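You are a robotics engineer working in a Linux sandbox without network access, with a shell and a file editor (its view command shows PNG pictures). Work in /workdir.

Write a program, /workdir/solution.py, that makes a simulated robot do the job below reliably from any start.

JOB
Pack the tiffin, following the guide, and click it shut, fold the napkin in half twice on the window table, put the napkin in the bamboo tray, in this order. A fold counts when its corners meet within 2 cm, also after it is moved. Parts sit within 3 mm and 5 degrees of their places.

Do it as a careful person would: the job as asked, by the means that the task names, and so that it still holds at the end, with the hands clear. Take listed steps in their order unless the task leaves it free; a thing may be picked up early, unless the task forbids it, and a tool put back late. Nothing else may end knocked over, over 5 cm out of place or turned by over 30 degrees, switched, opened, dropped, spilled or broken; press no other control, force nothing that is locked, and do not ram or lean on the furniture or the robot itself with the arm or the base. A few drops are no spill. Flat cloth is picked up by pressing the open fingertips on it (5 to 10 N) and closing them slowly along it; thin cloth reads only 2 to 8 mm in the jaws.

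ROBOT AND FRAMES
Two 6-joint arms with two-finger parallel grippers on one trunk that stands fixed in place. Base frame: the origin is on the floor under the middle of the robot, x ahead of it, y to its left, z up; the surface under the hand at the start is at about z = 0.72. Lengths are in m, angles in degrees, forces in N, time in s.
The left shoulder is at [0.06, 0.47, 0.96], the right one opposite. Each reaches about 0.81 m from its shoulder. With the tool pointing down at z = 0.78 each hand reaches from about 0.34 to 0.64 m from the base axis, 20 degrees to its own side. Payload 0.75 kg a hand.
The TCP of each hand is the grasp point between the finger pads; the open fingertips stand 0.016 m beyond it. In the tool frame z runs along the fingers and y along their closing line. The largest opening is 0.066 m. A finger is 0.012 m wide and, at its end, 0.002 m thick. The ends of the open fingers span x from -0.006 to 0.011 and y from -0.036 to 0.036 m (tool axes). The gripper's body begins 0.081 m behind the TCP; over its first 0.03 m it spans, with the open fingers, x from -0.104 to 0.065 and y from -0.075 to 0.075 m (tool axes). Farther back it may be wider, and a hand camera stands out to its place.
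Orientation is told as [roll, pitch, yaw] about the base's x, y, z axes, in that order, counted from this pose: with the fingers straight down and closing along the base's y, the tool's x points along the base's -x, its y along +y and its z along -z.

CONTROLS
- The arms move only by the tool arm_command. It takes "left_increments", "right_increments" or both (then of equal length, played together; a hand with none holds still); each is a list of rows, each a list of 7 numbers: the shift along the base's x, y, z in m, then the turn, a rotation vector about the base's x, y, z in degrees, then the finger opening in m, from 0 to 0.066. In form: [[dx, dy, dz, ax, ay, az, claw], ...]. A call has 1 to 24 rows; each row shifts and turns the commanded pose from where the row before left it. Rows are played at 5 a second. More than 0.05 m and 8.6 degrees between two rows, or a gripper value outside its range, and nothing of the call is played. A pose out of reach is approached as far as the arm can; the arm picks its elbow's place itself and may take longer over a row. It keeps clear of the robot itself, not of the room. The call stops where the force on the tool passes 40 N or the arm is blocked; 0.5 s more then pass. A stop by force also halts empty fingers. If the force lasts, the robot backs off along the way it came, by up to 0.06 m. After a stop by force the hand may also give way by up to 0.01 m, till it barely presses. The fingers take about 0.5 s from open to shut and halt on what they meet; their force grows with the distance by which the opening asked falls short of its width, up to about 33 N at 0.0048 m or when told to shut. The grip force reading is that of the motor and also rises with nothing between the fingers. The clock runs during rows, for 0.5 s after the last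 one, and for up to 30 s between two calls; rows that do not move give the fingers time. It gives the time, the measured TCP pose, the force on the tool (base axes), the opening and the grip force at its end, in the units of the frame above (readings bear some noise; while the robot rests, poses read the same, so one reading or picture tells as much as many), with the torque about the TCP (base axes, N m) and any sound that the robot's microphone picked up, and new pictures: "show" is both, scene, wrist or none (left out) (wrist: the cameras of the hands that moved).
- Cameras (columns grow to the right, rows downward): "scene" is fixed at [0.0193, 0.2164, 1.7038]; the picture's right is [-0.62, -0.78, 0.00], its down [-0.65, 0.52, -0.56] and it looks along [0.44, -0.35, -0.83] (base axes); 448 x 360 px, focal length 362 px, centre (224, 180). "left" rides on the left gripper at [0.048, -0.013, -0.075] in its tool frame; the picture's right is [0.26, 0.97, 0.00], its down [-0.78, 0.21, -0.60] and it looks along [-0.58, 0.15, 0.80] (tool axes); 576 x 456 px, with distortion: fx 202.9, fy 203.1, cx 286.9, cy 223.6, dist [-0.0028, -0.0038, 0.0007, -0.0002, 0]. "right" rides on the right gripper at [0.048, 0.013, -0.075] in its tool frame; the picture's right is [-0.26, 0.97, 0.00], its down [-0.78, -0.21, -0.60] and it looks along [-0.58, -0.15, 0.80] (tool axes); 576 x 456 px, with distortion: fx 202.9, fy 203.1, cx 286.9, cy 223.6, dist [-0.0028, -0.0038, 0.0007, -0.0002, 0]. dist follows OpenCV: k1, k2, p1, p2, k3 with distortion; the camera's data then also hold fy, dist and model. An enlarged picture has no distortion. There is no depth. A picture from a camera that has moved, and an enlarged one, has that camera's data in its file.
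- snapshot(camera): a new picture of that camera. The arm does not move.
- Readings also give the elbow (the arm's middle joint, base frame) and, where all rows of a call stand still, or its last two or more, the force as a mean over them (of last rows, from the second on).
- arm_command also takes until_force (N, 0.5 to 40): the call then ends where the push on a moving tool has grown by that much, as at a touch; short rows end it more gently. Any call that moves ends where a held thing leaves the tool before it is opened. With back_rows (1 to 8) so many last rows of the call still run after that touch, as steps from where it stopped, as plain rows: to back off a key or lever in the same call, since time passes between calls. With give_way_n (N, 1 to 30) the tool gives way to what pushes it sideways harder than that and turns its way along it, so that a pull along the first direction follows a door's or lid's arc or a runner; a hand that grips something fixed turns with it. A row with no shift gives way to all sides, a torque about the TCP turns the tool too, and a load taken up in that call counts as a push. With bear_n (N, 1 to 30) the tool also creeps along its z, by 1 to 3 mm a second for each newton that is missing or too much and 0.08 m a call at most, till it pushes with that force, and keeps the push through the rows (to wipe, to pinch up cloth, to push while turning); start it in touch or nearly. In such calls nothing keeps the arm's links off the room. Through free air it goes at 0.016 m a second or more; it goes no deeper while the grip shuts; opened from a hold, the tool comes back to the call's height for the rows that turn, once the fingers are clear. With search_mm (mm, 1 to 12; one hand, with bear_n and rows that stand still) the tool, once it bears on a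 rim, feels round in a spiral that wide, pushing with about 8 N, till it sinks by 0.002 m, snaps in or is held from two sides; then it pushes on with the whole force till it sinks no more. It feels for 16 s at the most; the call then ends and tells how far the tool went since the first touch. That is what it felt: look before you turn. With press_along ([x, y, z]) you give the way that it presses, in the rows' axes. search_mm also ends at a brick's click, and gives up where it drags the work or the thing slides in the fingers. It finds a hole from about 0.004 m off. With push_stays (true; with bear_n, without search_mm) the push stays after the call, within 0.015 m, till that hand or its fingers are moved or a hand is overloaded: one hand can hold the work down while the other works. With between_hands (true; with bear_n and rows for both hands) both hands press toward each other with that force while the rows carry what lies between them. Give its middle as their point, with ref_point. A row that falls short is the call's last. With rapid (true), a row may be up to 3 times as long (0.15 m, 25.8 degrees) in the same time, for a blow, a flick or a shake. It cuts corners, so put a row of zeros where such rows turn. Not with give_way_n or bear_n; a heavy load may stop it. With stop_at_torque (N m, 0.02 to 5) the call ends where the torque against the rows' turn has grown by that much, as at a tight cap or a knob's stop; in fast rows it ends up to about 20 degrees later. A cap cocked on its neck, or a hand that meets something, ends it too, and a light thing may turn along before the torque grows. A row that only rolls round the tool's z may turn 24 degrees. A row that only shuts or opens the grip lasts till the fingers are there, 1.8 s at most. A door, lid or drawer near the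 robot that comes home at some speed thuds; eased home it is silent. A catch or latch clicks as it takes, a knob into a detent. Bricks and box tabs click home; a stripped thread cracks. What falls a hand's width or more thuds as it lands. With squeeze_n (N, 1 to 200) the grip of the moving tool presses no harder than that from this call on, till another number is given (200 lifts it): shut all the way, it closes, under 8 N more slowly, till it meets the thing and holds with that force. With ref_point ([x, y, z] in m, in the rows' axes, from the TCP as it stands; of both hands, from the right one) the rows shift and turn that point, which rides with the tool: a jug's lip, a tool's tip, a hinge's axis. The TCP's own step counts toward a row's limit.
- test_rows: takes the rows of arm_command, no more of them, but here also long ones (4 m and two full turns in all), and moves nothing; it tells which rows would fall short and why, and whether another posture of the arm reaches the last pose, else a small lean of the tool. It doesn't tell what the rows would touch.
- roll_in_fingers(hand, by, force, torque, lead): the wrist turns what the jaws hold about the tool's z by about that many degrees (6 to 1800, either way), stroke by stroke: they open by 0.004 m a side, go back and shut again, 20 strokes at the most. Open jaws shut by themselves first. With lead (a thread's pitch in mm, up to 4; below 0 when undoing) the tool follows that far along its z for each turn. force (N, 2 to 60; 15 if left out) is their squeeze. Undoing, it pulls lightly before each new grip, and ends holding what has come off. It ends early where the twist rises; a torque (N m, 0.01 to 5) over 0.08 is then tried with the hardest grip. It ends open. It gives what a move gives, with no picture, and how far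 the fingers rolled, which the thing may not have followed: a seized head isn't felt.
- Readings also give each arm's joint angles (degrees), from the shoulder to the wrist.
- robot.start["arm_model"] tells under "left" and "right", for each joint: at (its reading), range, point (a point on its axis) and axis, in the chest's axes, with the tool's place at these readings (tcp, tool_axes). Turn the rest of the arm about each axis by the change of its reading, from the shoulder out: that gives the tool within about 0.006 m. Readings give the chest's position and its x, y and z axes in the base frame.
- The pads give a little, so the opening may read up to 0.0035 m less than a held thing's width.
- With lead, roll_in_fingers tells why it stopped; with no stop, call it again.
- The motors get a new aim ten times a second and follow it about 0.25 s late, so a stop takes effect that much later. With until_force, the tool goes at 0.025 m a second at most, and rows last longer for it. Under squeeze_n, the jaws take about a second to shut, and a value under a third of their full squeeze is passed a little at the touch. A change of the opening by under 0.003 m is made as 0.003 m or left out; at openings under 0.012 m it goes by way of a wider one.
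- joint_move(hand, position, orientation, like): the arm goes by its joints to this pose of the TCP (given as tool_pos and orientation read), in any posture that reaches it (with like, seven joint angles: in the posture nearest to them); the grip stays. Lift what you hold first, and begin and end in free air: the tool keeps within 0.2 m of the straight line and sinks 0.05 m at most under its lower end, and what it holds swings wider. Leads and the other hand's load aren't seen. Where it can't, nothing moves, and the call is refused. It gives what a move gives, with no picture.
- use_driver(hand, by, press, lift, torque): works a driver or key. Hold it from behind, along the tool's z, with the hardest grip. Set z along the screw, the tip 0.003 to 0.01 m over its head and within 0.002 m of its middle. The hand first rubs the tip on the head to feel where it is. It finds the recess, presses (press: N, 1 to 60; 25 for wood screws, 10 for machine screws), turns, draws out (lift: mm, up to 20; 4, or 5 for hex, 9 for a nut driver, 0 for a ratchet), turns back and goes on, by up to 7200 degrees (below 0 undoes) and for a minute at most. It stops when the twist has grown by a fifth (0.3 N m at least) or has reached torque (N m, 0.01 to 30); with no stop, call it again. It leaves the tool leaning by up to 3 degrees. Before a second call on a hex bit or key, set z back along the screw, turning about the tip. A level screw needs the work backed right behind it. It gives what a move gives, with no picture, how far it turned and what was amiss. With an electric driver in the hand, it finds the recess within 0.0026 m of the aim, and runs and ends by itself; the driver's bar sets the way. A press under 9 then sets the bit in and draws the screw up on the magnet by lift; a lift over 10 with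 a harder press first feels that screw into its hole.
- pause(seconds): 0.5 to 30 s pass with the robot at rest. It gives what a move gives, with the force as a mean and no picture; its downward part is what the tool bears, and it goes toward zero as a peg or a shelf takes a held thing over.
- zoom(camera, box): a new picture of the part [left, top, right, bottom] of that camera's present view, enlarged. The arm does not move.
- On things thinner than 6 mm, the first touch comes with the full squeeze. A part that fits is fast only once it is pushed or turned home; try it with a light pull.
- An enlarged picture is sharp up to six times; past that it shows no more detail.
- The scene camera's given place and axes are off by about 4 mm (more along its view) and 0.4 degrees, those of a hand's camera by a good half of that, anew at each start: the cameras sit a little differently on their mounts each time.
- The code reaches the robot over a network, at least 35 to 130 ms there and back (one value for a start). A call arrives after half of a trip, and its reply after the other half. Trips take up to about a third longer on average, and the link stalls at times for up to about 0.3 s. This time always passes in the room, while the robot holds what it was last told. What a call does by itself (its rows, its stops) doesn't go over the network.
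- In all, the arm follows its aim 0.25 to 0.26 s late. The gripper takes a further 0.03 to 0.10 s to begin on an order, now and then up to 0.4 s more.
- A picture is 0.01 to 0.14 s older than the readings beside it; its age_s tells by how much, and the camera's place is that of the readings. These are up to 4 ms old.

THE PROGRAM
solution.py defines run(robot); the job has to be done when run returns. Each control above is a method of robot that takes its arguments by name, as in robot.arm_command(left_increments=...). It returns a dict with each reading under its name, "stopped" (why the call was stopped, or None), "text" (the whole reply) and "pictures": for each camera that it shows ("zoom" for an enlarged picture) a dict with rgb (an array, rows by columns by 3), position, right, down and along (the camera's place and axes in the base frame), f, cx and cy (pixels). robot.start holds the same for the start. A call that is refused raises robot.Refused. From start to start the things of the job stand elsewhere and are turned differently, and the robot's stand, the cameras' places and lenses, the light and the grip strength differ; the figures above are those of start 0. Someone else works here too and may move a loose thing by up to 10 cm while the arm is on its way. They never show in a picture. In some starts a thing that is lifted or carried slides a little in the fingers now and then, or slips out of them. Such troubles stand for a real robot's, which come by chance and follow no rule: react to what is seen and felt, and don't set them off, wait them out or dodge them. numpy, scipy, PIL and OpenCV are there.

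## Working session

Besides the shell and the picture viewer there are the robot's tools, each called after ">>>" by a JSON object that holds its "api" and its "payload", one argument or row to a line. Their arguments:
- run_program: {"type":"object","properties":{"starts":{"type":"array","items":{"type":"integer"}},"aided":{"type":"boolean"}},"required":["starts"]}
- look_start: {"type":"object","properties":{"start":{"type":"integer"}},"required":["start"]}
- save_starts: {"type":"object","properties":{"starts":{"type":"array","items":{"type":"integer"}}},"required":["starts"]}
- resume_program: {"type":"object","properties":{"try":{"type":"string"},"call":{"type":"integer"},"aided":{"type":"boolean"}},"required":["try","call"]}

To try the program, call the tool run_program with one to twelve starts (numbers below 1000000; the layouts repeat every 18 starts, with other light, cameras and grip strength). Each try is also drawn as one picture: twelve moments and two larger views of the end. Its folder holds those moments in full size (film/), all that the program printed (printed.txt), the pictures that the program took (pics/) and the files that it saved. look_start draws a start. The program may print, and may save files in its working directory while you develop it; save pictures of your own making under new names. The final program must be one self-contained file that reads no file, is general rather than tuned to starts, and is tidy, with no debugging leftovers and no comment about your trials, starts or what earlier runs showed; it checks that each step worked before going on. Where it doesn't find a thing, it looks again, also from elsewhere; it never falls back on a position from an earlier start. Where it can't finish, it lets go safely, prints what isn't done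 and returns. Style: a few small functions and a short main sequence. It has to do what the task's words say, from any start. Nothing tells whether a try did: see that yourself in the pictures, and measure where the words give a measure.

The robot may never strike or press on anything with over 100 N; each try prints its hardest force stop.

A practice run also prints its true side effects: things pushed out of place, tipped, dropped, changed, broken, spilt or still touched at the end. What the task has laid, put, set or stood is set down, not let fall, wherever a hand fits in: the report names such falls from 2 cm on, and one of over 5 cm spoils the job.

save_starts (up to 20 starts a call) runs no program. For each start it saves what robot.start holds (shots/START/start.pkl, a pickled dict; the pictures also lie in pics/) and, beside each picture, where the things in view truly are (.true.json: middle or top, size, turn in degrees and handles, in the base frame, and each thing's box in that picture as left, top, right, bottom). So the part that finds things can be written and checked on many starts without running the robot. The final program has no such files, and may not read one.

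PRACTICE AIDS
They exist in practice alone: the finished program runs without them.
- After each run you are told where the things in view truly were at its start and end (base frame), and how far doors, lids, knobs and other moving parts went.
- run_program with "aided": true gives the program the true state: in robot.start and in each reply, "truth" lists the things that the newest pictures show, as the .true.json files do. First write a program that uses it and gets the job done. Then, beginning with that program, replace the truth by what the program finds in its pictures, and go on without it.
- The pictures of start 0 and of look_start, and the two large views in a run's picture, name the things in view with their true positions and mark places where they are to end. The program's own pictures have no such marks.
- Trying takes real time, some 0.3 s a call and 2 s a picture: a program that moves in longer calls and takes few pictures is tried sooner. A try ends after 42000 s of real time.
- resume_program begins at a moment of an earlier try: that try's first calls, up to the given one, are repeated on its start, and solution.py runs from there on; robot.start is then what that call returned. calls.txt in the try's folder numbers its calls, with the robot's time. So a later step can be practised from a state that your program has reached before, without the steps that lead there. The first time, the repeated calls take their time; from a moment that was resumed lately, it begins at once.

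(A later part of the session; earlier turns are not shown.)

```bash
cd /workdir && cat src/30_view.py src/55_survey.py t_common.py t_h.py t55.py build.sh
```

```text
# ---------------------------------------------------------------- pictures

# One finger in tool axes, y counted outward from the jaw's face: its outline, and the
# three straight edges that the hand camera sees against the room.
FINGER_PARTS = ([(0.009, 0, 0.016), (-0.001, 0, 0.016), (0.009, 0.002, 0.016),
                 (-0.023, 0.004, -0.055), (0.019, 0.003, -0.036), (0.019, 0.021, -0.036)],
                [(0.026, 0.003, -0.041), (0.026, 0.028, -0.041), (-0.021, 0.004, -0.05), (0.026, 0.006, -0.06),
                 (0.026, 0.028, -0.06), (-0.018, 0.005, -0.078), (0.018, 0.028, -0.074)])
FINGER_EDGES = np.array([[(-0.0011, -0.0006, 0.0144), (-0.0209, 0.0045, -0.0447)],
                         [(0.0087, -0.0003, 0.0153), (-0.0005, -0.0007, 0.0144)],
                         [(0.0083, 0.0018, 0.0155), (0.0170, 0.0168, -0.0247)]])


def finger_points(points, side, width):
    return (np.asarray(points) + [0, width / 2, 0]) * [1, side, 1]


class View:
    """A picture without distortion, and the true place of its camera."""

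    def __init__(self, picture, arm=None):
        self.f, self.middle = picture["f"], np.array([picture["cx"], picture["cy"]]) - 0.5
        rgb = np.asarray(picture["rgb"], np.float32)
        if picture.get("dist") is not None:
            lens = [np.array([[self.f, 0, self.middle[0]], [0, fy, self.middle[1]], [0, 0, 1]])
                    for fy in (picture.get("fy", self.f), self.f)]
            rgb = cv2.undistort(rgb, lens[0], np.array(picture["dist"], float), None, lens[1])
        self.rgb = cv2.GaussianBlur(rgb, (0, 0), 0.7)
        self.pos = np.array(picture["position"], float)
        self.rot = Rotation.from_matrix(np.transpose([picture[k] for k in ("right", "down", "along")])).as_matrix()
        self.free = np.zeros(rgb.shape[:2], np.float32)
        self.free[3:-3, 3:-3] = 1
        self.layers = np.dstack([self.tints(), 0.5 * self.warmth(), 0.25 * np.log(self.light() + 20)])
        self.arm = arm
        if arm:
            self.q, self.width = arm.q, arm.width
            pos, rot, _ = arm.forward(self.q)
            self.seat = (self.pos - pos) @ rot, rot.T @ self.rot
            self.place(arm.offsets, arm.mount)
            for side in (-1, 1):
                for part in FINGER_PARTS:
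                    self.hide(self.from_tool(finger_points(part, side, self.width)), self.f / 50)

    def place(self, offsets, mount):
        self.tcp, self.tool, _ = self.arm.forward(self.q + offsets)
        self.pos = self.tcp + self.tool @ (self.seat[0] + mount[:3])
        self.rot = self.tool @ turn(mount[3:]) @ self.seat[1]

    def from_tool(self, points):
        return self.tcp + points @ self.tool.T

    def project(self, points):
        local = (points - self.pos) @ self.rot
        return self.f * local[..., :2] / np.maximum(local[..., 2:], 1e-3) + self.middle

    def ground(self, pixels, z):
        """Where the rays of these pixels meet the level z."""
        flat = (np.asarray(pixels) - self.middle) / self.f
        rays = np.concatenate([flat, np.ones_like(flat[..., :1])], -1) @ self.rot.T
        return self.pos + rays * (z - self.pos[2]) / np.minimum(rays[..., 2:], -1e-3)

    def hide(self, points, margin=0):
        """Mark what lies behind the hull of these points as not seen."""
        hull = cv2.convexHull(np.int32(np.clip(self.project(points), -3000, 3000)))
        cv2.fillConvexPoly(self.free, hull, 0)
        cv2.polylines(self.free, [hull], True, 0, 1 + int(2 * margin))

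    def light(self):
        return self.rgb.mean(2)

    def warmth(self):
        """From about -0.3 (the board) over 0 (steel) and 0.4 (wood) to 0.7 (a laddoo)."""
        return (self.rgb[..., 0] - self.rgb[..., 2]) / (self.rgb[..., 0] + self.rgb[..., 2] + 10)

    def tints(self):
        """Red against blue and green against both, in units of the light around."""
        red, green, blue = np.moveaxis(self.rgb, 2, 0)
        around = cv2.blur(self.light(), (31, 31)) + 30
        return np.dstack([(red - blue) / around, (2 * green - red - blue) / around])


def look(arm):
    """A new view from a hand's camera."""
    return View(arm.robot.snapshot(camera=arm.side)["pictures"][arm.side], arm)


def overview(robot, centre, half):
    """An enlarged view from the scene camera of what lies this near to a point."""
    scene = View(robot.start["pictures"]["scene"])
    pixels = scene.project(centre + half * np.array([heading(a) for a in np.arange(8) * np.pi / 4]))
    size = scene.rgb.shape[1::-1]
    box = [*np.clip(pixels.min(0), 0, size), *np.clip(pixels.max(0), 0, size)]
    return View(robot.zoom(camera="scene", box=[float(side) for side in box])["pictures"]["zoom"])


def sample(image, pixels):
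    """An image's values at pixels of any shape; zero outside it."""
    if image.ndim == 3:
        return np.stack([sample(image[..., k], pixels) for k in range(image.shape[2])], -1)
    return map_coordinates(image, [pixels[..., 1], pixels[..., 0]], order=1)


def normals(pixels, inside):
    """Unit normals of a convex outline in a picture, pointing away from a pixel inside."""
    along = np.gradient(pixels, axis=0)
    across = unit(along[:, ::-1] * [1, -1] + 1e-9)
    return across * np.sign(((pixels - inside) * across).sum(1, keepdims=True))


def find_edges(image, pixels, outward, reach, least):
    """The steepest step within reach of each pixel along its normal, and whether it is clear.

    A grey image has to rise outward. In a view's layers any change counts, but growing light less.
    """
    steps = np.arange(-reach - 1.5, reach + 1.6, 0.5)
    profile = sample(image, pixels[:, None] + outward[:, None] * steps[:, None])
    rise = profile[:, 4:] - profile[:, :-4]
    if rise.ndim == 3:
        rise[..., -1] = np.minimum(rise[..., -1], 0.4 * rise[..., -1])
        rise = np.linalg.norm(rise, axis=2)
    best, rows = rise[:, 1:-1].argmax(1) + 1, np.arange(len(pixels))
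    before, peak, after = rise[rows, best - 1], rise[rows, best], rise[rows, best + 1]
    shift = steps[best + 2] + 0.25 * (after - before) / np.maximum(2 * peak - before - after, 1e-6)
    clear = (peak > least) & (peak >= np.maximum(before, after))
    return pixels + outward * np.where(clear, shift, 0)[:, None], clear


def finger_marks(view, reach):
    """Points on the fingers' edges in tool axes, the pixels that show them, and their normals."""
    points, found, across, light = [], [], [], view.light()
    for side in (-1, 1):
        inside = view.project(view.from_tool(finger_points((0.002, 0.003, -0.005), side, view.width)))
        for (a, b), count in zip(FINGER_EDGES, (10, 4, 10)):
            edge = finger_points(a + (b - a) * np.linspace(0.2, 0.8, count)[:, None], side, view.width)
            pixels = view.project(view.from_tool(edge))
            outward = normals(pixels, inside)
            pixels, clear = find_edges(np.sqrt(light), pixels, outward, reach, 1.0)
            points.append(edge[clear]), found.append(pixels[clear]), across.append(outward[clear])
    return np.vstack(points), np.vstack(found), np.vstack(across)


# Per view: its place from the board's middle, its height, the hand's turn and lean in degrees, the opening.
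BOARD_VIEWS = [(0.02, 0.17, 0.98, 0, -15, 0.066), (0.02, -0.12, 0.98, 0, -15, 0.04), (-0.03, -0.12, 0.93, -70, 0, 0.066),
               (-0.03, -0.02, 0.93, -100, 0, 0.04), (-0.05, 0.05, 0.93, 80, 0, 0.066), (0.02, 0.2, 0.92, 20, 0, 0.04)]
MORE_VIEWS = [(0.08, 0.3, 0.94, 30, 10, 0.066), (0.0, 0.3, 0.94, -40, 0, 0.066), (0.1, 0.05, 0.94, 0, 0, 0.066),
              (-0.08, 0.05, 0.94, 0, 0, 0.066), (0.03, -0.25, 0.94, -20, 0, 0.066)]


def survey_board(arm, board, places=BOARD_VIEWS):
    views = []
    for x, y, z, yaw, lean, arm.opening in places:
        rot = hand_pose(*np.radians([yaw, lean, yaw]))
        arm.move(*arm.reaching(at(board[:2] + [x, y], z) + rot @ TIP, rot))
        views.append(look(arm))
    return views


def take_stock(arm):
    """Find the board, calibrate the arm on it, and find all things there; give also the views."""
    board = find_board(View(arm.robot.snapshot(camera="scene")["pictures"]["scene"]))
    views = survey_board(arm, board)
    bench = Bench(arm, calibrate(views, board)[0])
    for places in ([], MORE_VIEWS):
        more, bench.things = survey_board(arm, bench.board, places), []
        for kind, shape in SHAPES.items():
            bench.things += bench.search(kind, views + more, bench.board[:2] + [0.02, 0.05], (0.29, 0.45), bench.things)[:shape.count]
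        missing = [kind for kind, shape in SHAPES.items() if len(bench.all(kind)) < shape.count]
        if not missing:
            return bench, views
    raise Trouble(f"not all is to be found: {', '.join(missing)}")


def park(arm):
    """Take a hand up and out of the other's way."""
    side, arm.opening = np.sign(arm.shoulder[1]), OPEN
    if arm.tip[2] < 0.92:
        arm.move(*arm.reaching(at(arm.tip, 0.93), arm.rot))
    arm.move(*arm.reaching(np.array([0.31, 0.33 * side, 0.95]), hand_pose(0.5 * side)))


def retire(arm):
    """Let go of anything still held just over the table, and park."""
    try:
        if arm.opening < 0.005 and 0.0005 < arm.width:
            arm.robot.arm_command(**{f"{arm.side}_increments": [[0, 0, -0.02, 0, 0, 0, 0]] * 16}, until_force=12)
            arm.read(arm.robot.pause(seconds=0.5))
            arm.grip(min(arm.width + 0.015, OPEN), 3)
            lift_off([arm], 0.016)
        park(arm)
    except (Trouble, arm.robot.Refused) as trouble:
        print(f"The {arm.side} hand is not parked ({trouble})")


# Per view: its place, the hand's turn and lean in degrees, the opening.
TABLE_VIEWS = {"right": [(0.36, 0.0, 0.9, -90, 0, 0.066), (0.36, 0.04, 0.92, 40, 0, 0.066)],
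               "left": [(0.36, 0.02, 0.96, -90, 0, 0.066), (0.45, 0.06, 0.9, -120, 0, 0.04), (0.33, -0.06, 0.92, -50, 15, 0.066),
                        (0.33, 0.08, 0.95, 0, 0, 0.04), (0.38, 0.12, 0.86, 70, 0, 0.066)]}


def calibrate_both(left, bench, views):
    """Calibrate the arms together, on the board and on the napkin's checks."""
    for arm in (bench.arm, left):
        views = views + survey_board(arm, np.zeros(3), TABLE_VIEWS[arm.side])
        park(arm)
    bench.board = calibrate(views, bench.board)[0]

import pickle, os
np.set_printoptions(suppress=True,precision=3,linewidth=200)
NAME={'laddoo sweet':'laddoo','roti roll':'roti','red tiffin tin':'red tin','green tiffin tin':'green tin','yellow rice tin':'yellow tin','tiffin lid':'lid','bamboo tray':'tray'}
D=np.radians
class Dev:
    def __init__(s,robot,state=None):
        s.robot=robot; s.T=[]; s.log=[]; s.last=''
        if hasattr(robot,'arm_command'):
            inner=robot.arm_command
            def logged(**o):
                r=inner(**o); odd=[l for l in r['text'].split('\n') if l.strip() and not l.startswith(('left_','right_','chest','t:','heard: snap','left joints allow','right joints allow','stops so far'))]
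                if odd and odd[0][:25]!=s.last: print('  !! t=%.1f'%r['t'],[l[:110] for l in odd])
                s.last=odd[0][:25] if odd else s.last
                return r
            robot.arm_command=logged
        if state:
            st=pickle.load(open(state,'rb')); now=robot.start; robot.start=dict(now,arm_model=st['model']); s.T=st['T']; s.board=st['board']
        s.R,s.L=Arm(robot,'right'),Arm(robot,'left'); s.note(robot.start)
        if state: s.R.offsets,s.R.mount=st['R']; s.L.offsets,s.L.mount=st['L']; s.R.opening=st.get('opening',OPEN)
    def note(s,r):
        new=r.get('truth',[]); s.T=[o for o in s.T if o['name'] not in [n['name'] for n in new]]+new
    def look(s,arm=None,tag=''):
        arm=arm or s.R; r=s.robot.snapshot(camera=arm.side); s.note(r); s.log.append(dict(tag=tag,side=arm.side,q=arm.q.copy(),width=arm.width,pic=r['pictures'][arm.side],truth=r.get('truth'))); return View(r['pictures'][arm.side],arm)
    def scene(s,P=None,half=0.1):
        if P is None: r=s.robot.snapshot(camera='scene')
        else:
            s.sv=v=View(s.robot.snapshot(camera='scene')['pictures']['scene']) if not hasattr(s,'sv') else s.sv; u=v.project(np.array(P)); h=half*v.f/np.linalg.norm(v.pos-P)
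            r=s.robot.zoom(camera='scene',box=[max(0,u[0]-h*1.25),max(0,u[1]-h),min(448,u[0]+h*1.25),min(360,u[1]+h)])
        s.note(r); return r
    def true(s,name): return [o for o in s.T if name in (NAME.get(o['name']),o['name']) and o['name']!='tray']
    def show(s,name): print('   truth',name,[(o['centre'],o.get('yaw'),o.get('tilt')) for o in s.true(name)])
    def thing(s,o):
        tb=s.true('blue board')[0]; k=NAME[o['name']]
        p=on_board(s.board,(at(o['centre'],0)-at(tb['centre'],0))@turn(D(tb['yaw']+90)*UP)); p[2]=o['foot_top_z'][0]+SHAPES[k].height
        return Thing(k,p,D(o['yaw']+90))
    def calib(s):
        R=s.R; b=find_board(View(s.robot.start['pictures']['scene'])); V=[]
        for dx,dy,z,yaw,lean,w in [(0.02,0.17,0.98,0,-15,.066),(0.02,-0.12,0.98,0,-15,.04),(-0.03,-0.12,0.92,-70,0,.066),(-0.03,-0.02,0.92,-100,0,.04),(-0.05,0.05,0.92,80,0,.066),(0.02,0.2,0.9,20,0,.04)]:
            R.opening=w; R.move(at(b[:2]+[dx,dy],z),hand_pose(D(yaw),D(lean),D(yaw))); V.append(s.look(tag='survey'))
        s.board,n,e=calibrate(V,b); s.V=V; print('calib',n,round(e,2))
    def st(s,tag='',arm=None):
        A=arm or s.R; r=A.reply; print(tag,'pos',(A.pos*1e3).round(1),'tilt',np.degrees(A.rot[:2,2]).round(1),'F',A.force,'w',A.width,'gf',r[A.side+'_grip_force'],r['stopped'],[l for l in r['text'].split('\n') if not l.startswith(('left','right','chest','t:'))])
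    def save(s):
        pickle.dump(dict(model=s.robot.start['arm_model'],T=s.T,board=s.board if hasattr(s,'board') else None,R=(s.R.offsets,s.R.mount),L=(s.L.offsets,s.L.mount),log=s.log,opening=s.R.opening),open('state.pkl','wb'))
def corners(d):
    return np.array(d.true('napkin')[0]['own_corners'])
def nap(d,tag=''):
    if not d.true('napkin'): return
    o=d.true('napkin')[0]; print('   nap',tag,(np.array(o['own_corners'])*1e3).round().astype(int).tolist(),o['top_z'],o['lies_open'])
def calibL(d):
    L,R=d.L,d.R; V=list(d.V)
    for x,y,z,yaw in [(0.36,0.0,0.9,-90),(0.36,0.04,0.92,40)]:
        R.move(*R.reaching(np.array([x,y,z]),hand_pose(D(yaw)))); V.append(d.look(R,tag='right'))
    R.move(np.array([.3,-.42,.95]),hand_pose(0))
    for x,y,z,yaw,lean,w in [(0.36,0.02,0.96,-90,0,.066),(0.45,0.06,0.9,-120,0,.04),(0.33,-0.06,0.92,-50,15,.066),(0.33,0.08,0.95,0,0,.04),(0.38,0.12,0.86,70,0,.066)]:
        L.opening=w; L.move(np.array([x,y,z]),hand_pose(D(yaw),D(lean),D(yaw))); V.append(d.look(L,tag='left'))
    d.board,n,e=calibrate(V,d.board); print('calibL',n,round(e,2))
def mine(d,p):
    tb=d.true('blue board')[0]; p=np.array(p,float)
    return on_board(d.board,(p-at(tb['centre'],0))@turn(D(tb['yaw']+90)*UP))

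def P(x,y,z): return np.array([x,y,z],float)
X,Y=P(1,0,0),P(0,1,0)
def shot(d,tag,pic=True):
    if pic: d.scene(P(.38,-.05,.75),.25)
    nap(d,tag); print('     L',(d.L.tip*1e3).round(),d.L.width,'R',(d.R.tip*1e3).round(),d.R.width,d.L.reply['stopped'] or d.R.reply['stopped'] or '')
def hook(d):
    def look(arm):
        v=d.look(arm); nap(d); return v
    globals()['look']=look
DRY=bool(os.environ.get('DRY'))
def hooks(d):
    L,R=d.L,d.R; d.ims=[]; d.stage=1; m=lambda v:str((np.array(v)*1e3).round().astype(int).tolist()).replace(' ',''); p=lambda *a:print(*a,end=' ')
    def add(im,tag):
        im=cv2.resize(im[...,::-1].clip(0,255).astype(np.uint8),(280,224)); cv2.putText(im,tag,(3,14),0,.5,(255,0,0),2); d.ims.append(im); n=(len(d.ims)+4)//5
        cv2.imwrite('m.png',np.vstack([np.hstack((d.ims+[d.ims[0]*0]*5)[5*i:5*i+5]) for i in range(n)]))
    def cam(A,tag): add(d.look(A,tag).rgb[20:360,75:500],tag)
    def pic(tag,h=.12): add(d.scene(at(corners(d).mean(0),.74),h)['pictures']['zoom']['rgb'],tag)
    def mx(): c=corners(d); return round(1e3*max(np.linalg.norm(u-q) for u in c for q in c))
    def pairs(way):
        c=corners(d); B=np.array([heading(way),heading(way+np.pi/2)]); i=np.argsort(c@heading(way)); a,b=sorted(i[:2]),sorted(i[2:]); d.order=(a,b)
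        return m([B@(c[a[1]]-c[a[0]]),B@(c[b[1]]-c[b[0]])])
    def four(way):
        c=corners(d); B=np.array([heading(way),heading(way+np.pi/2),UP]); a,b=getattr(d,'order',([0,3],[1,2])); return m((c[a+b]-c[b].mean(0))@B.T)
    def dbg(tag,*a):
        if DRY:
            if tag in('face','back','far','set','up','folded','mishap'): print(tag,*['%s %s q%s l%d'%(A.side[0],m(A.tip),np.degrees(A.q).round().astype(int),np.degrees(np.arccos(-A.rot[2,2]))) for A in (L,R)],a if tag=='mishap' else '')
            return
        if tag=='survey': return p('box',m(a[0].middle[:2]),m(a[0].sides),round(np.degrees(a[0].angle)))
        if tag=='hover': return np.linalg.norm(list(a[0].values()))>.008 and p('hov',m([v[:2] for v in a[0].values()]))
        if tag=='pressed': return p(''.join('%s%+.0f'%(A.side[0],v*1e3) for A,v in a[0].items()))
        if tag=='shut': return p('w',*['%.1f'%(A.width*1e3) for A in a[0]])
        if tag=='level': return 0 and p('~'+''.join('%s%+.1f/%+.1f'%(A.side[0],np.degrees(v),np.degrees(A.rot[2,1]-v)) for A,v in zip(*a)))
        if tag=='pinched':
            for A in (L,R):
                view=d.look(A,tag); x,y=(wrap(stripes(view,A.tip+s*.04*a[0],a[0],.021)-s*(.04+.016),CHECKS) for s in(-1,1)); p('<%s%+.0f,%.0f>'%(A.side[0],(x+y)/2*1e3,(.032+y-x)*1e3))
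            return
        if tag=='see': return cam(a[1],a[0]) if len(a)>1 else None
        if tag=='hang': d.look(L); c=corners(d); return p('hang',m([c[1,2]-c[2,2],c[0,2]-c[3,2]]))
        if tag=='table': return p('table',m(a[0][1]),'%.1f %.0f'%(np.degrees(a[1]),a[2]))
        if tag=='slid': return p('slid',m(a[0][:2]),pairs(D(-87)))
        if tag=='face': d.look(L,tag); return p('face %.1f'%(L.width*1e3),pairs(D(-87)))
        if tag=='back': return p('back %.0f'%np.degrees(a[1]),pairs(a[1]))
        if tag=='end': return p('end',m(a[0]))
        if tag=='far': c=corners(d); d.k=c[:,2].argsort()[:2]; d.c=c[d.k].mean(0); return p('Rw %.1f'%(R.width*1e3),'far',m(a[0][:2]),round(np.degrees(a[1])))
        if tag=='set': cam(L,tag); return p('moved',m((corners(d)[d.k].mean(0)-d.c)[:2]),'b%.0f'%np.degrees(-L.rot[:,2]@heading(a[1])),'set',four(a[1]))
        if tag=='up': a[0] is L and cam(L,tag); return a[0] is L and p('up',four(a[1]))
        if tag=='folded': cam(L,tag); return print('\n  F2',four(a[1]),'MAX',mx(),'t=%.0f'%L.reply['t'])
        if tag=='mishap':
            pic(tag,.2); print('MISHAP',a[0]); d.mishaps=getattr(d,'mishaps',0)+1
            if d.mishaps>globals().get('RETRIES',0): raise Trouble('stop')
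            return
        if tag=='left':
            d.look(R if d.stage==3 else L)
            if d.stage==1: pic('fold1',.18); print('\n  F1',pairs(a[0]+np.pi/2))
            if d.stage==2: pic('turned'); p('turned',mx())
            if d.stage==3: cam(R,'tray'); print('TRAY MAX',mx(),m((corners(d).mean(0)-d.true('bamboo tray')[0]['centre'])),'t=%.0f'%R.reply['t'])
            d.stage+=1
    def look(arm): return d.look(arm)
    globals().update(DEBUG=dbg,look=look)
    if DRY:
        y=float(os.environ.get('YAW',0)); bx=lambda p,s,a:Box(p,np.array(s),a,turn(a*UP).T[:2]); d.boxes=[bx(P(*eval(os.environ.get('AT','.4,.07')),.72),(.26,.26),y),bx(P(.417,.01,.72),(.13,.26),FIRST_WAY+y/3),bx(P(.40,.045,.72),(.13,.13),SECOND_WAY+np.pi/2),bx(START_OF_WAY,(.13,.13),np.pi)]
        class Fake:
            def __init__(s,*a): pass
            def box(s,n): return d.boxes.pop(0)
            def recentre(s,b): return b.middle
        def srv(arm,guess,near=0,inner=survey):
            b=d.boxes[0]; print('survey',m(guess),m(b.middle),round(np.degrees(near))); return inner(arm,b.middle,near)
        globals().update(survey=srv,Cloth=Fake,stripes=lambda *a:0,hem=lambda *a:0,weave=lambda v,p,w:w,table_edge=lambda arm:(arm.move(*arm.reaching(P(.38,.28,.9),hand_pose(0))),(P(.45,float(os.environ.get('Y',.3)),TABLE_Z),0))[1])
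def resumed(robot,folder):
    import glob
    VAR=eval(open('/workdir/var.txt').read()); k=int(open('/workdir/k.txt').read()); open('/workdir/k.txt','w').write(str(k+1)); V=VAR[k%len(VAR)]; print(V,end=' '); globals().update(V)
    r=robot.snapshot(camera='scene'); b=lambda T:np.array([o for o in T if o['name']=='blue board'][0]['centre'])
    f=min(glob.glob('/workdir/runs/%s_start*/state.pkl'%folder),key=lambda f:np.linalg.norm(b(pickle.load(open(f,'rb'))['T'])-b(r['truth'])))
    d=Dev(robot,f); d.note(r); hooks(d)
    for A in (d.L,d.R): A.opening=A.width*(A.width>.005)
    return d
def run(robot):
    d=Dev(robot); L,R=d.L,d.R; hooks(d)
    try:
        park(L)
        if DRY: park(R); near=float(os.environ.get('NEAR',.21)); bench=Bench(R,P(near+.22,-.47,0)); bench.things=[Thing('tray',P(*eval(os.environ.get('TRAY','.36,-.28')),.749),0)]; globals().update(inspect=lambda b,t:look_down(b,t.pos,.8))
        else:
            bench,views=take_stock(R); calibrate_both(L,bench,views); d.board=bench.board; near=bench.board[0]-TABLE_EDGE; print('near %.3f'%near,end=' ')
        stow_napkin(L,bench,fold_napkin(L,R,near))
        for A in (L,R): retire(A)
    except Trouble as e: print('TROUBLE',e)
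    finally: d.save()
#!/bin/bash
# usage: build.sh [tail]   (default: src/90_main.py)
cd /workdir; cat src/[1-8]*.py > lib.py; cat lib.py ${1:-src/90_main.py} > solution.py; python3 -m py_compile solution.py
```

```bash
cd /workdir && cat src/50_things.py
```

```text
# ---------------------------------------------------------------- things

def ring(radius, z=0.0, count=72):
    angles = np.linspace(0, 2 * np.pi, count, endpoint=False)
    return np.c_[radius * np.cos(angles), radius * np.sin(angles), np.full(count, z)]


TIN_RADIUS, LADDOO_RADIUS, TRAY_HALF = 0.056, 0.0185, 0.095
FLOOR, NESTING = 0.003, 0.005                  # a tin's floor over its foot; how deep it sits in the one below
ROTI = np.vstack([ring(0.0125, end, 36)[:, [2, 0, 1]] * [1, 1, 0.82] for end in (-0.033, 0.033)])
LADDOO = np.vstack([ring(LADDOO_RADIUS * np.cos(a), LADDOO_RADIUS * np.sin(a), 40) for a in np.linspace(-1.1, 1.5, 20)])
TRAY = ring(0.01, 0, 30) + np.sign(ring(0.01, 0, 30).round(9)) * (TRAY_HALF - 0.01)
WALL, SPOT = ring(TIN_RADIUS, -0.018), ring(0.005, 0, 6)

# body: points whose hull is the outline; height: of their origin over the foot; top: over the origin;
# core and radius: the plan, as half the sides of a rectangle and a margin round it;
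# skin: points that show its colour; hue: red less green, and green less blue, as shares of the light.
Shape = namedtuple("Shape", "count body height top core radius skin hue")
SHAPES = {
    "tray": Shape(1, TRAY, 0.020, 0, (0.085, 0.085), 0.01, ring(0.05, -0.016, 12), (0.06, 0.12)),
    "yellow tin": Shape(1, ring(TIN_RADIUS), 0.046, 0, (0, 0), TIN_RADIUS, WALL, (0.11, 0.18)),
    "red tin": Shape(1, ring(TIN_RADIUS), 0.046, 0, (0, 0), TIN_RADIUS, WALL, (0.34, 0)),
    "green tin": Shape(1, ring(TIN_RADIUS), 0.052, 0, (0, 0), TIN_RADIUS, WALL, (-0.21, 0.1)),
    "lid": Shape(1, ring(TIN_RADIUS), 0.009, 0.022, (0, 0), TIN_RADIUS, ring(0.035, 0.002, 12), (0.01, 0.01)),
    "roti": Shape(3, ROTI, 0.010, 0.010, (0.029, 0.008), 0.004, SPOT, (0.04, 0.085)),
    "laddoo": Shape(4, LADDOO, 0.0168, 0.014, (0, 0), LADDOO_RADIUS, SPOT, (0.12, 0.19)),
}
RESTING = np.array([0.02, 0.02, 0.0007, 0.002, 0.002, 0.5])      # how far a first guess may be off


class Thing:
    def __init__(self, kind, pos, yaw=0.0):
        self.kind, self.pos, self.rot = kind, np.array(pos, float), turn(yaw * UP)
        self.shape, self.body, self.support = SHAPES[kind], SHAPES[kind].body, 0.0
        self.small, self.tries = self.shape.count > 1, 0

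    @property
    def yaw(self):
        return bearing(self.rot[:, 0])

    def distance(self, points):
        """How far points lie outside it, or outside the column below it."""
        local = (points - self.pos) @ turn(self.yaw * UP)
        beside = np.linalg.norm(np.maximum(np.abs(local[..., :2]) - self.shape.core, 0), axis=-1) - self.shape.radius
        above = local[..., 2] - self.shape.top
        return np.where((beside > 0) & (above > 0), np.hypot(beside, above), np.maximum(beside, above))

    def points(self):
        return self.pos + self.body @ self.rot.T

    def outline(self, view, count=60):
        """Points spread evenly along its outline in a view: in its own axes, as pixels, their normals."""
        pixels = view.project(self.points())
        hull = cv2.convexHull(np.float32(pixels), returnPoints=False)[:, 0]
        hull = np.r_[hull, hull[0]]
        length = np.r_[0, np.cumsum(np.linalg.norm(np.diff(pixels[hull], axis=0), axis=1))]
        marks = (np.arange(count) + 0.5) / count * length[-1]
        own = np.transpose([np.interp(marks, length, axis) for axis in self.body[hull].T])
        pixels = view.project(self.pos + own @ self.rot.T)
        return own, pixels, normals(pixels, view.project(self.pos))

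    def marks(self, view, reach):
        """Its outline's points with a clear edge in reach; and how many are in sight at all."""
        own, pixels, outward = self.outline(view)
        seen = sample(view.free, pixels) > 0.5
        found, clear = find_edges(view.layers, pixels, outward, reach, 0.12)
        clear &= seen & (sample(view.free, found) > 0.5)
        return own[clear], found[clear], outward[clear], seen.sum()

    def fit(self, views, spread=RESTING, axes=np.eye(3), reach=0.006):
        """Move it onto the edges in these views; support tells what share of its outline they bear out."""
        pos, rot, x = self.pos, self.rot, np.zeros(6)

        def misses(x):
            self.pos, self.rot = pos + axes @ x[:3], turn(axes @ x[3:]) @ rot
            return np.concatenate([((view.project(self.pos + own @ self.rot.T) - found) * outward).sum(1)
                                   for view, (own, found, outward, _) in zip(views, marks)])

        def misfit(x):
            miss = misses(x)
            return np.r_[miss / np.sqrt(1 + (miss / softness) ** 2), 0.7 * x / spread]

        scales = [view.f / np.linalg.norm(view.pos - pos) for view in views]
        for share in (1, 0.6, 0.3, 0.15, 0.15):
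            marks = [self.marks(view, max(2.5, share * reach * scale)) for view, scale in zip(views, scales)]
            softness = max(0.8, share * reach * np.mean(scales) / 2)
            x = least_squares(misfit, x, x_scale=spread, max_nfev=8).x
        borne = np.abs(misses(x)) < max(1.0, 0.0008 * np.mean(scales))
        self.support = borne.sum() / max(25, sum(mark[3] for mark in marks))
        if self.small and borne.any():                               # one straight edge alone proves nothing
            self.support *= 1 - (unit(np.vstack([mark[0] for mark in marks])[borne] / self.body.max(0)).mean(0)[:2] ** 2).sum()
        return self

    def stain(self, views):
        """How far its colour in these views is from that of its kind."""
        colours, skin = [], self.pos + self.shape.skin
        for view in views:
            pixels, seen = view.project(skin), True
            if self.shape.skin is WALL:
                seen = (unit(view.pos - skin) * unit(WALL * [1, 1, 0])).sum(1) > 0.3
            colours.append(sample(view.rgb, pixels)[seen & (sample(view.free, pixels) > 0.5)])
        colours = np.vstack(colours)
        hues = -np.diff(colours) / (colours.sum(1, keepdims=True) + 20)
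        return np.linalg.norm(np.median(hues, 0) - self.shape.hue) if len(hues) > 4 else 0.08


def edge_field(views, plan, levels):
    """The edges that views show on a plan, as complex numbers: their strength, and twice their bearing."""
    total, weights = 0, 0.1
    for view in views:
        layers, seen = plan.lay(view, view.layers, levels)
        slope = (np.gradient(layers, axis=0) + 1j * np.gradient(layers, axis=1))
        steep = (view.pos[2] - levels) ** 2 / ((view.pos[2] - levels) ** 2 + ((plan.xy - view.pos[:2]) ** 2).sum(2))
        weight = cv2.erode(seen, disc(2)) * steep ** 2
        total, weights = total + weight * (slope ** 2).sum(2) / ((np.abs(slope) ** 2).sum(2) + 0.04 ** 2), weights + weight
    return total / weights


def candidates(kind, views, plan, floor, most):
    """Things of a kind at the places and turns where the views' edges suit its plan best."""
    shape, scores = SHAPES[kind], []
    field = edge_field(views, plan, floor + shape.height)
    yaws = np.radians({"roti": np.arange(0, 180, 10), "tray": np.arange(-45, 45, 3)}.get(kind, [0]))
    for yaw in yaws:
        local = plan.stencil(np.hypot(*shape.core) + shape.radius + 0.004, yaw)
        along, across = (np.sign(axis) * np.maximum(np.abs(axis) - half, 0) for axis, half in zip(local, shape.core))
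        band = np.abs(np.hypot(along, across) - shape.radius) < 0.0017
        twice = 2 * (np.arctan2(across, along) + yaw)
        scores.append(mean_under(field.real, band * np.cos(twice)) + mean_under(field.imag, band * np.sin(twice)))
    score, turns = np.max(scores, 0), np.argmax(scores, 0)
    peaks = np.argwhere((score == cv2.dilate(score, disc(5))) & (score > 0.15))
    peaks = sorted(map(tuple, peaks), key=lambda peak: -score[peak])[:most]
    return [Thing(kind, at(plan.xy[peak], floor[peak] + shape.height), yaws[turns[peak]]) for peak in peaks]


class Bench:
    """The board and the things on and round it, as last seen; of the stack, only its top and what lies in that."""
    HOLLOW = ("tray", "red tin", "green tin")

    def __init__(self, arm, board):
        self.arm, self.board, self.things, self.hold = arm, board, [], None

    def all(self, kind):
        return [thing for thing in self.things if thing.kind == kind]

    def contents(self, tin):
        return [thing for thing in self.things if thing.small and not tin.small and gap(thing.pos, tin.pos) < 0.05]

    def floor(self, xy, small=False):
        """The height on which a thing would stand at these points; a small one may lie in the tray or a tin."""
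        local = (xy - self.board[:2]) @ turn(self.board[2] * UP)[:2, :2]
        level = np.where((np.abs(local) < BOARD_HALF).all(-1), BOARD_Z, TABLE_Z)
        for thing in self.things:
            if small and thing.kind in self.HOLLOW:
                inside = thing.distance(np.concatenate([xy, 0 * xy[..., :1]], -1)) < -0.012
                level = np.maximum(level, inside * (thing.pos[2] - thing.shape.height + FLOOR))
        return level

    def overlap(self, thing, other):
        if thing.small and other.kind in self.HOLLOW:
            return False
        return other.distance(at(thing.pos, 0)) < min(thing.shape.radius + thing.shape.core[1], TIN_RADIUS) - 0.008

    def search(self, kind, views, centre, half, others, level=None):
        """The things of a kind that these views show near a point, apart from the others; the surest first."""
        plan, shape, found, kept = Plan(centre[:2], half, 0.002), SHAPES[kind], [], []
        floor = self.floor(plan.xy, shape.count > 1) if level is None else np.full(plan.xy.shape[:2], level)
        for thing in candidates(kind, views, plan, floor, 6 + 6 * shape.count):
            if thing.stain(views) < 0.13:
                near = [view for view in views if gap(view.pos, thing.pos) < 1.7 * (view.pos[2] - thing.pos[2])]
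                found.append((thing.fit(near or views).support - 3 * max(0, thing.stain(views) - 0.04), thing))
        DEBUG("search", kind, found)
        for merit, thing in sorted(found, key=lambda entry: -entry[0]):
            if merit > (0.45 if thing.small else 0.2) and not any(self.overlap(thing, other) for other in others + kept):
                kept.append(thing)
        return kept

    def seek(self, thing, views, half):
        """The likeliest sighting of a thing near where it was, or None."""
        others = [other for other in self.things if gap(other.pos, thing.pos) > (0 if thing.small else 0.05)]
        foot = thing.pos[2] - thing.shape.height
        found = self.search(thing.kind, views, thing.pos, half, others, foot if foot > BOARD_Z + 0.02 and not thing.small else None)
        return found[0] if found else None

    def update(self, thing, sighting):
        for food in self.contents(thing):
            food.pos = food.pos + at(sighting.pos - thing.pos, 0)
        thing.pos, thing.rot, thing.support = sighting.pos, turn(sighting.yaw * UP), sighting.support

    def confirm(self, thing, view):
        """Find a thing again in a close view, where it was or near there; tell whether it is seen."""
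        guesses = [thing.pos]
        if thing.small and thing.pos[2] < BOARD_Z + 0.03:
            levels = set(self.floor(thing.pos[:2] + ring(0.02, 0, 8)[:, :2], True))
            guesses = [view.ground(view.project(thing.pos), level + thing.shape.height) for level in levels]
        sightings = [Thing(thing.kind, pos, thing.yaw).fit([view], reach=reach) for pos in guesses for reach in (0.003, 0.008)]
        if max(sighting.support for sighting in sightings) < 0.65:
            sightings += [other for other in [self.seek(thing, [view], 0.14)] if other and other.support > 0.7]
        best = max(sightings, key=lambda sighting: sighting.support)
        DEBUG("confirm", thing, best)
        wedged = thing.kind == "roti" and thing.pos[2] > BOARD_Z + 0.03 and best.stain([view]) < 0.045   # its sides hardly show
        seen = best.support > (0.12 if wedged else 0.35)
        if seen:
            self.update(thing, best)
        return seen
```

```bash
cd /workdir && for s in 19 28 23; do cat runs/121_start$s/printed.txt | cut -c1-600; python3 cm.py 121_start$s | tail -3; done; cat cm.py; cat var.txt
```

```text
near 0.267 box [452,172] [260,255] -9 box [437,81] [256,259] -12 l-3r-1 l-1 w 2.1 2.9 <l-0,34> <r-1,33> hang [-3,-6] 
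  F1 [[-1,-6],[-2,4]]
box [418,9] [134,268] -159 table 351 0.5 12 slid [-11,8] [[-1,-5],[-2,3]] slid [-1,3] [[-2,-5],[-2,3]] face 2.1 [[-1,-6],[-1,3]] back -60 [[-4,-5],[1,3]] end 7   !! t=314.3 ['right hand out of reach, approached as far as the arm can: row 1 (row 1: joint 2 at its end (1 is at the shoul']
Rw 1.9 far [444,173] -55 moved [0,-1] b20 set [[-20,8,15],[-16,0,17],[-1,-2,-1],[1,2,0]] up [[6,-2,0],[14,-10,1],[-2,-1,-1],[2,1,0]] 
  F2 [[6,0,1],[14,-10,1],[-1,-2,-1],[1,2,0]] MAX 17 t=354
box [360,169] [134,127] 38 turned 17 box [382,4] [137,131] 175 w 2.5 TRAY MAX 17 [-49,72,-4] t=444
121_start19 4r 6r 8r 10r 13r 15r 18r 20r 24l 26l 28l 30l 32l 36l 38l 63l 65l 69l 70r 84l 85r 101l 103lpinched 104rpinched 110l 115l 121l 123l 125l 127l 149l 163l 171lface 206r 224rraised 228l 234lset 238lup 248lfolded 252l 254l 277l 284r 286r 288r 291r 307rraised 311rdown 316r 317rtray
near 0.219 box [442,130] [260,259] 2 l-2r+2 w 2.7 2.9 <l-0,33> <r+0,32> hang [-2,-6] 
  F1 [[0,-3],[-2,2]]
box [415,12] [131,261] -158 table 293 0.0 16 slid [-6,3] [[0,-3],[-2,1]] face 2.2 [[0,-4],[-1,2]] back -60 [[-2,-3],[0,2]] end 7 Rw 2.0 far [421,159] -68 moved [2,-1] b20 set [[-23,6,12],[-17,2,15],[-1,-1,-1],[1,1,0]] up [[-8,1,3],[1,-3,1],[-1,-1,-1],[1,1,0]] 
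  F2 [[-6,1,2],[1,-2,1],[-1,-2,-1],[1,2,0]] MAX 8 t=294
box [340,184] [132,136] 25 turned 9 box [363,1] [133,134] 172 w 2.4 TRAY MAX 24 [-50,72,-3] t=392
121_start28 4r 6r 8r 10r 13r 15r 18r 20r 24l 26l 28l 30l 32l 36l 38l 42l 43r 57l 58r 60lpinched 61rpinched 66l 72l 78l 80l 82l 84l 107l 116lface 145r 166rraised 170l 177lset 181lup 192lfolded 196l 198l 220l 226r 228r 230r 233r 250rraised 254rdown 259r 260rtray
near 0.220 box [378,103] [258,256] -7 l-3r+0 l+2 w 1.6 2.0 <l-0,36> <r-0,33> hang [-3,-7] 
  F1 [[-1,-3],[0,2]]
box [417,14] [132,259] -159 table 302 0.5 17 slid [-8,3] [[0,-2],[-1,2]] face 2.4 [[-2,-3],[-1,2]] back -60 [[-3,-2],[0,2]] end 3 Rw 3.2 far [419,166] -68 moved [2,1] b19 set [[-20,4,15],[-16,0,16],[-2,-1,-1],[2,1,0]] up [[8,-5,14],[16,-9,-1],[-2,-1,-1],[2,1,0]] 
  F2 [[14,-7,0],[20,-8,-1],[-2,-1,-1],[2,1,0]] MAX 23 t=295
box [341,193] [132,128] 20 turned 23 box [374,7] [134,129] 180 w 2.4 TRAY MAX 28 [-67,62,-3] t=389
121_start23 4r 6r 8r 10r 13r 15r 18r 20r 24l 26l 28l 30l 32l 36l 38l 42l 43r 53l 54r 69l 71lpinched 72rpinched 78l 84l 90l 92l 94l 96l 117l 127lface 158r 181rraised 185l 190lset 194lup 206lfolded 210l 212l 233l 241r 243r 245r 248r 265rraised 269rdown 274r 275rtray
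import sys,pickle
for r in sys.argv[1:]:
    calls=[l.split() for l in open(f'runs/{r}/calls.txt') if l[0].isdigit()]; log=pickle.load(open(f'runs/{r}/state.pkl','rb'))['log']
    snaps=[int(c[0]) for c in calls if c[-1]=='snapshot']; z=[int(c[0]) for c in calls if c[-1]=='zoom']
    if len(snaps)>len(log): snaps.remove(z[0]-1)
    print(r,' '.join('%d%s%s'%(n,l['side'][0],l['tag']) for n,l in zip(snaps[-len(log):],log) if l['tag'] not in('survey',)))
[{}]
```

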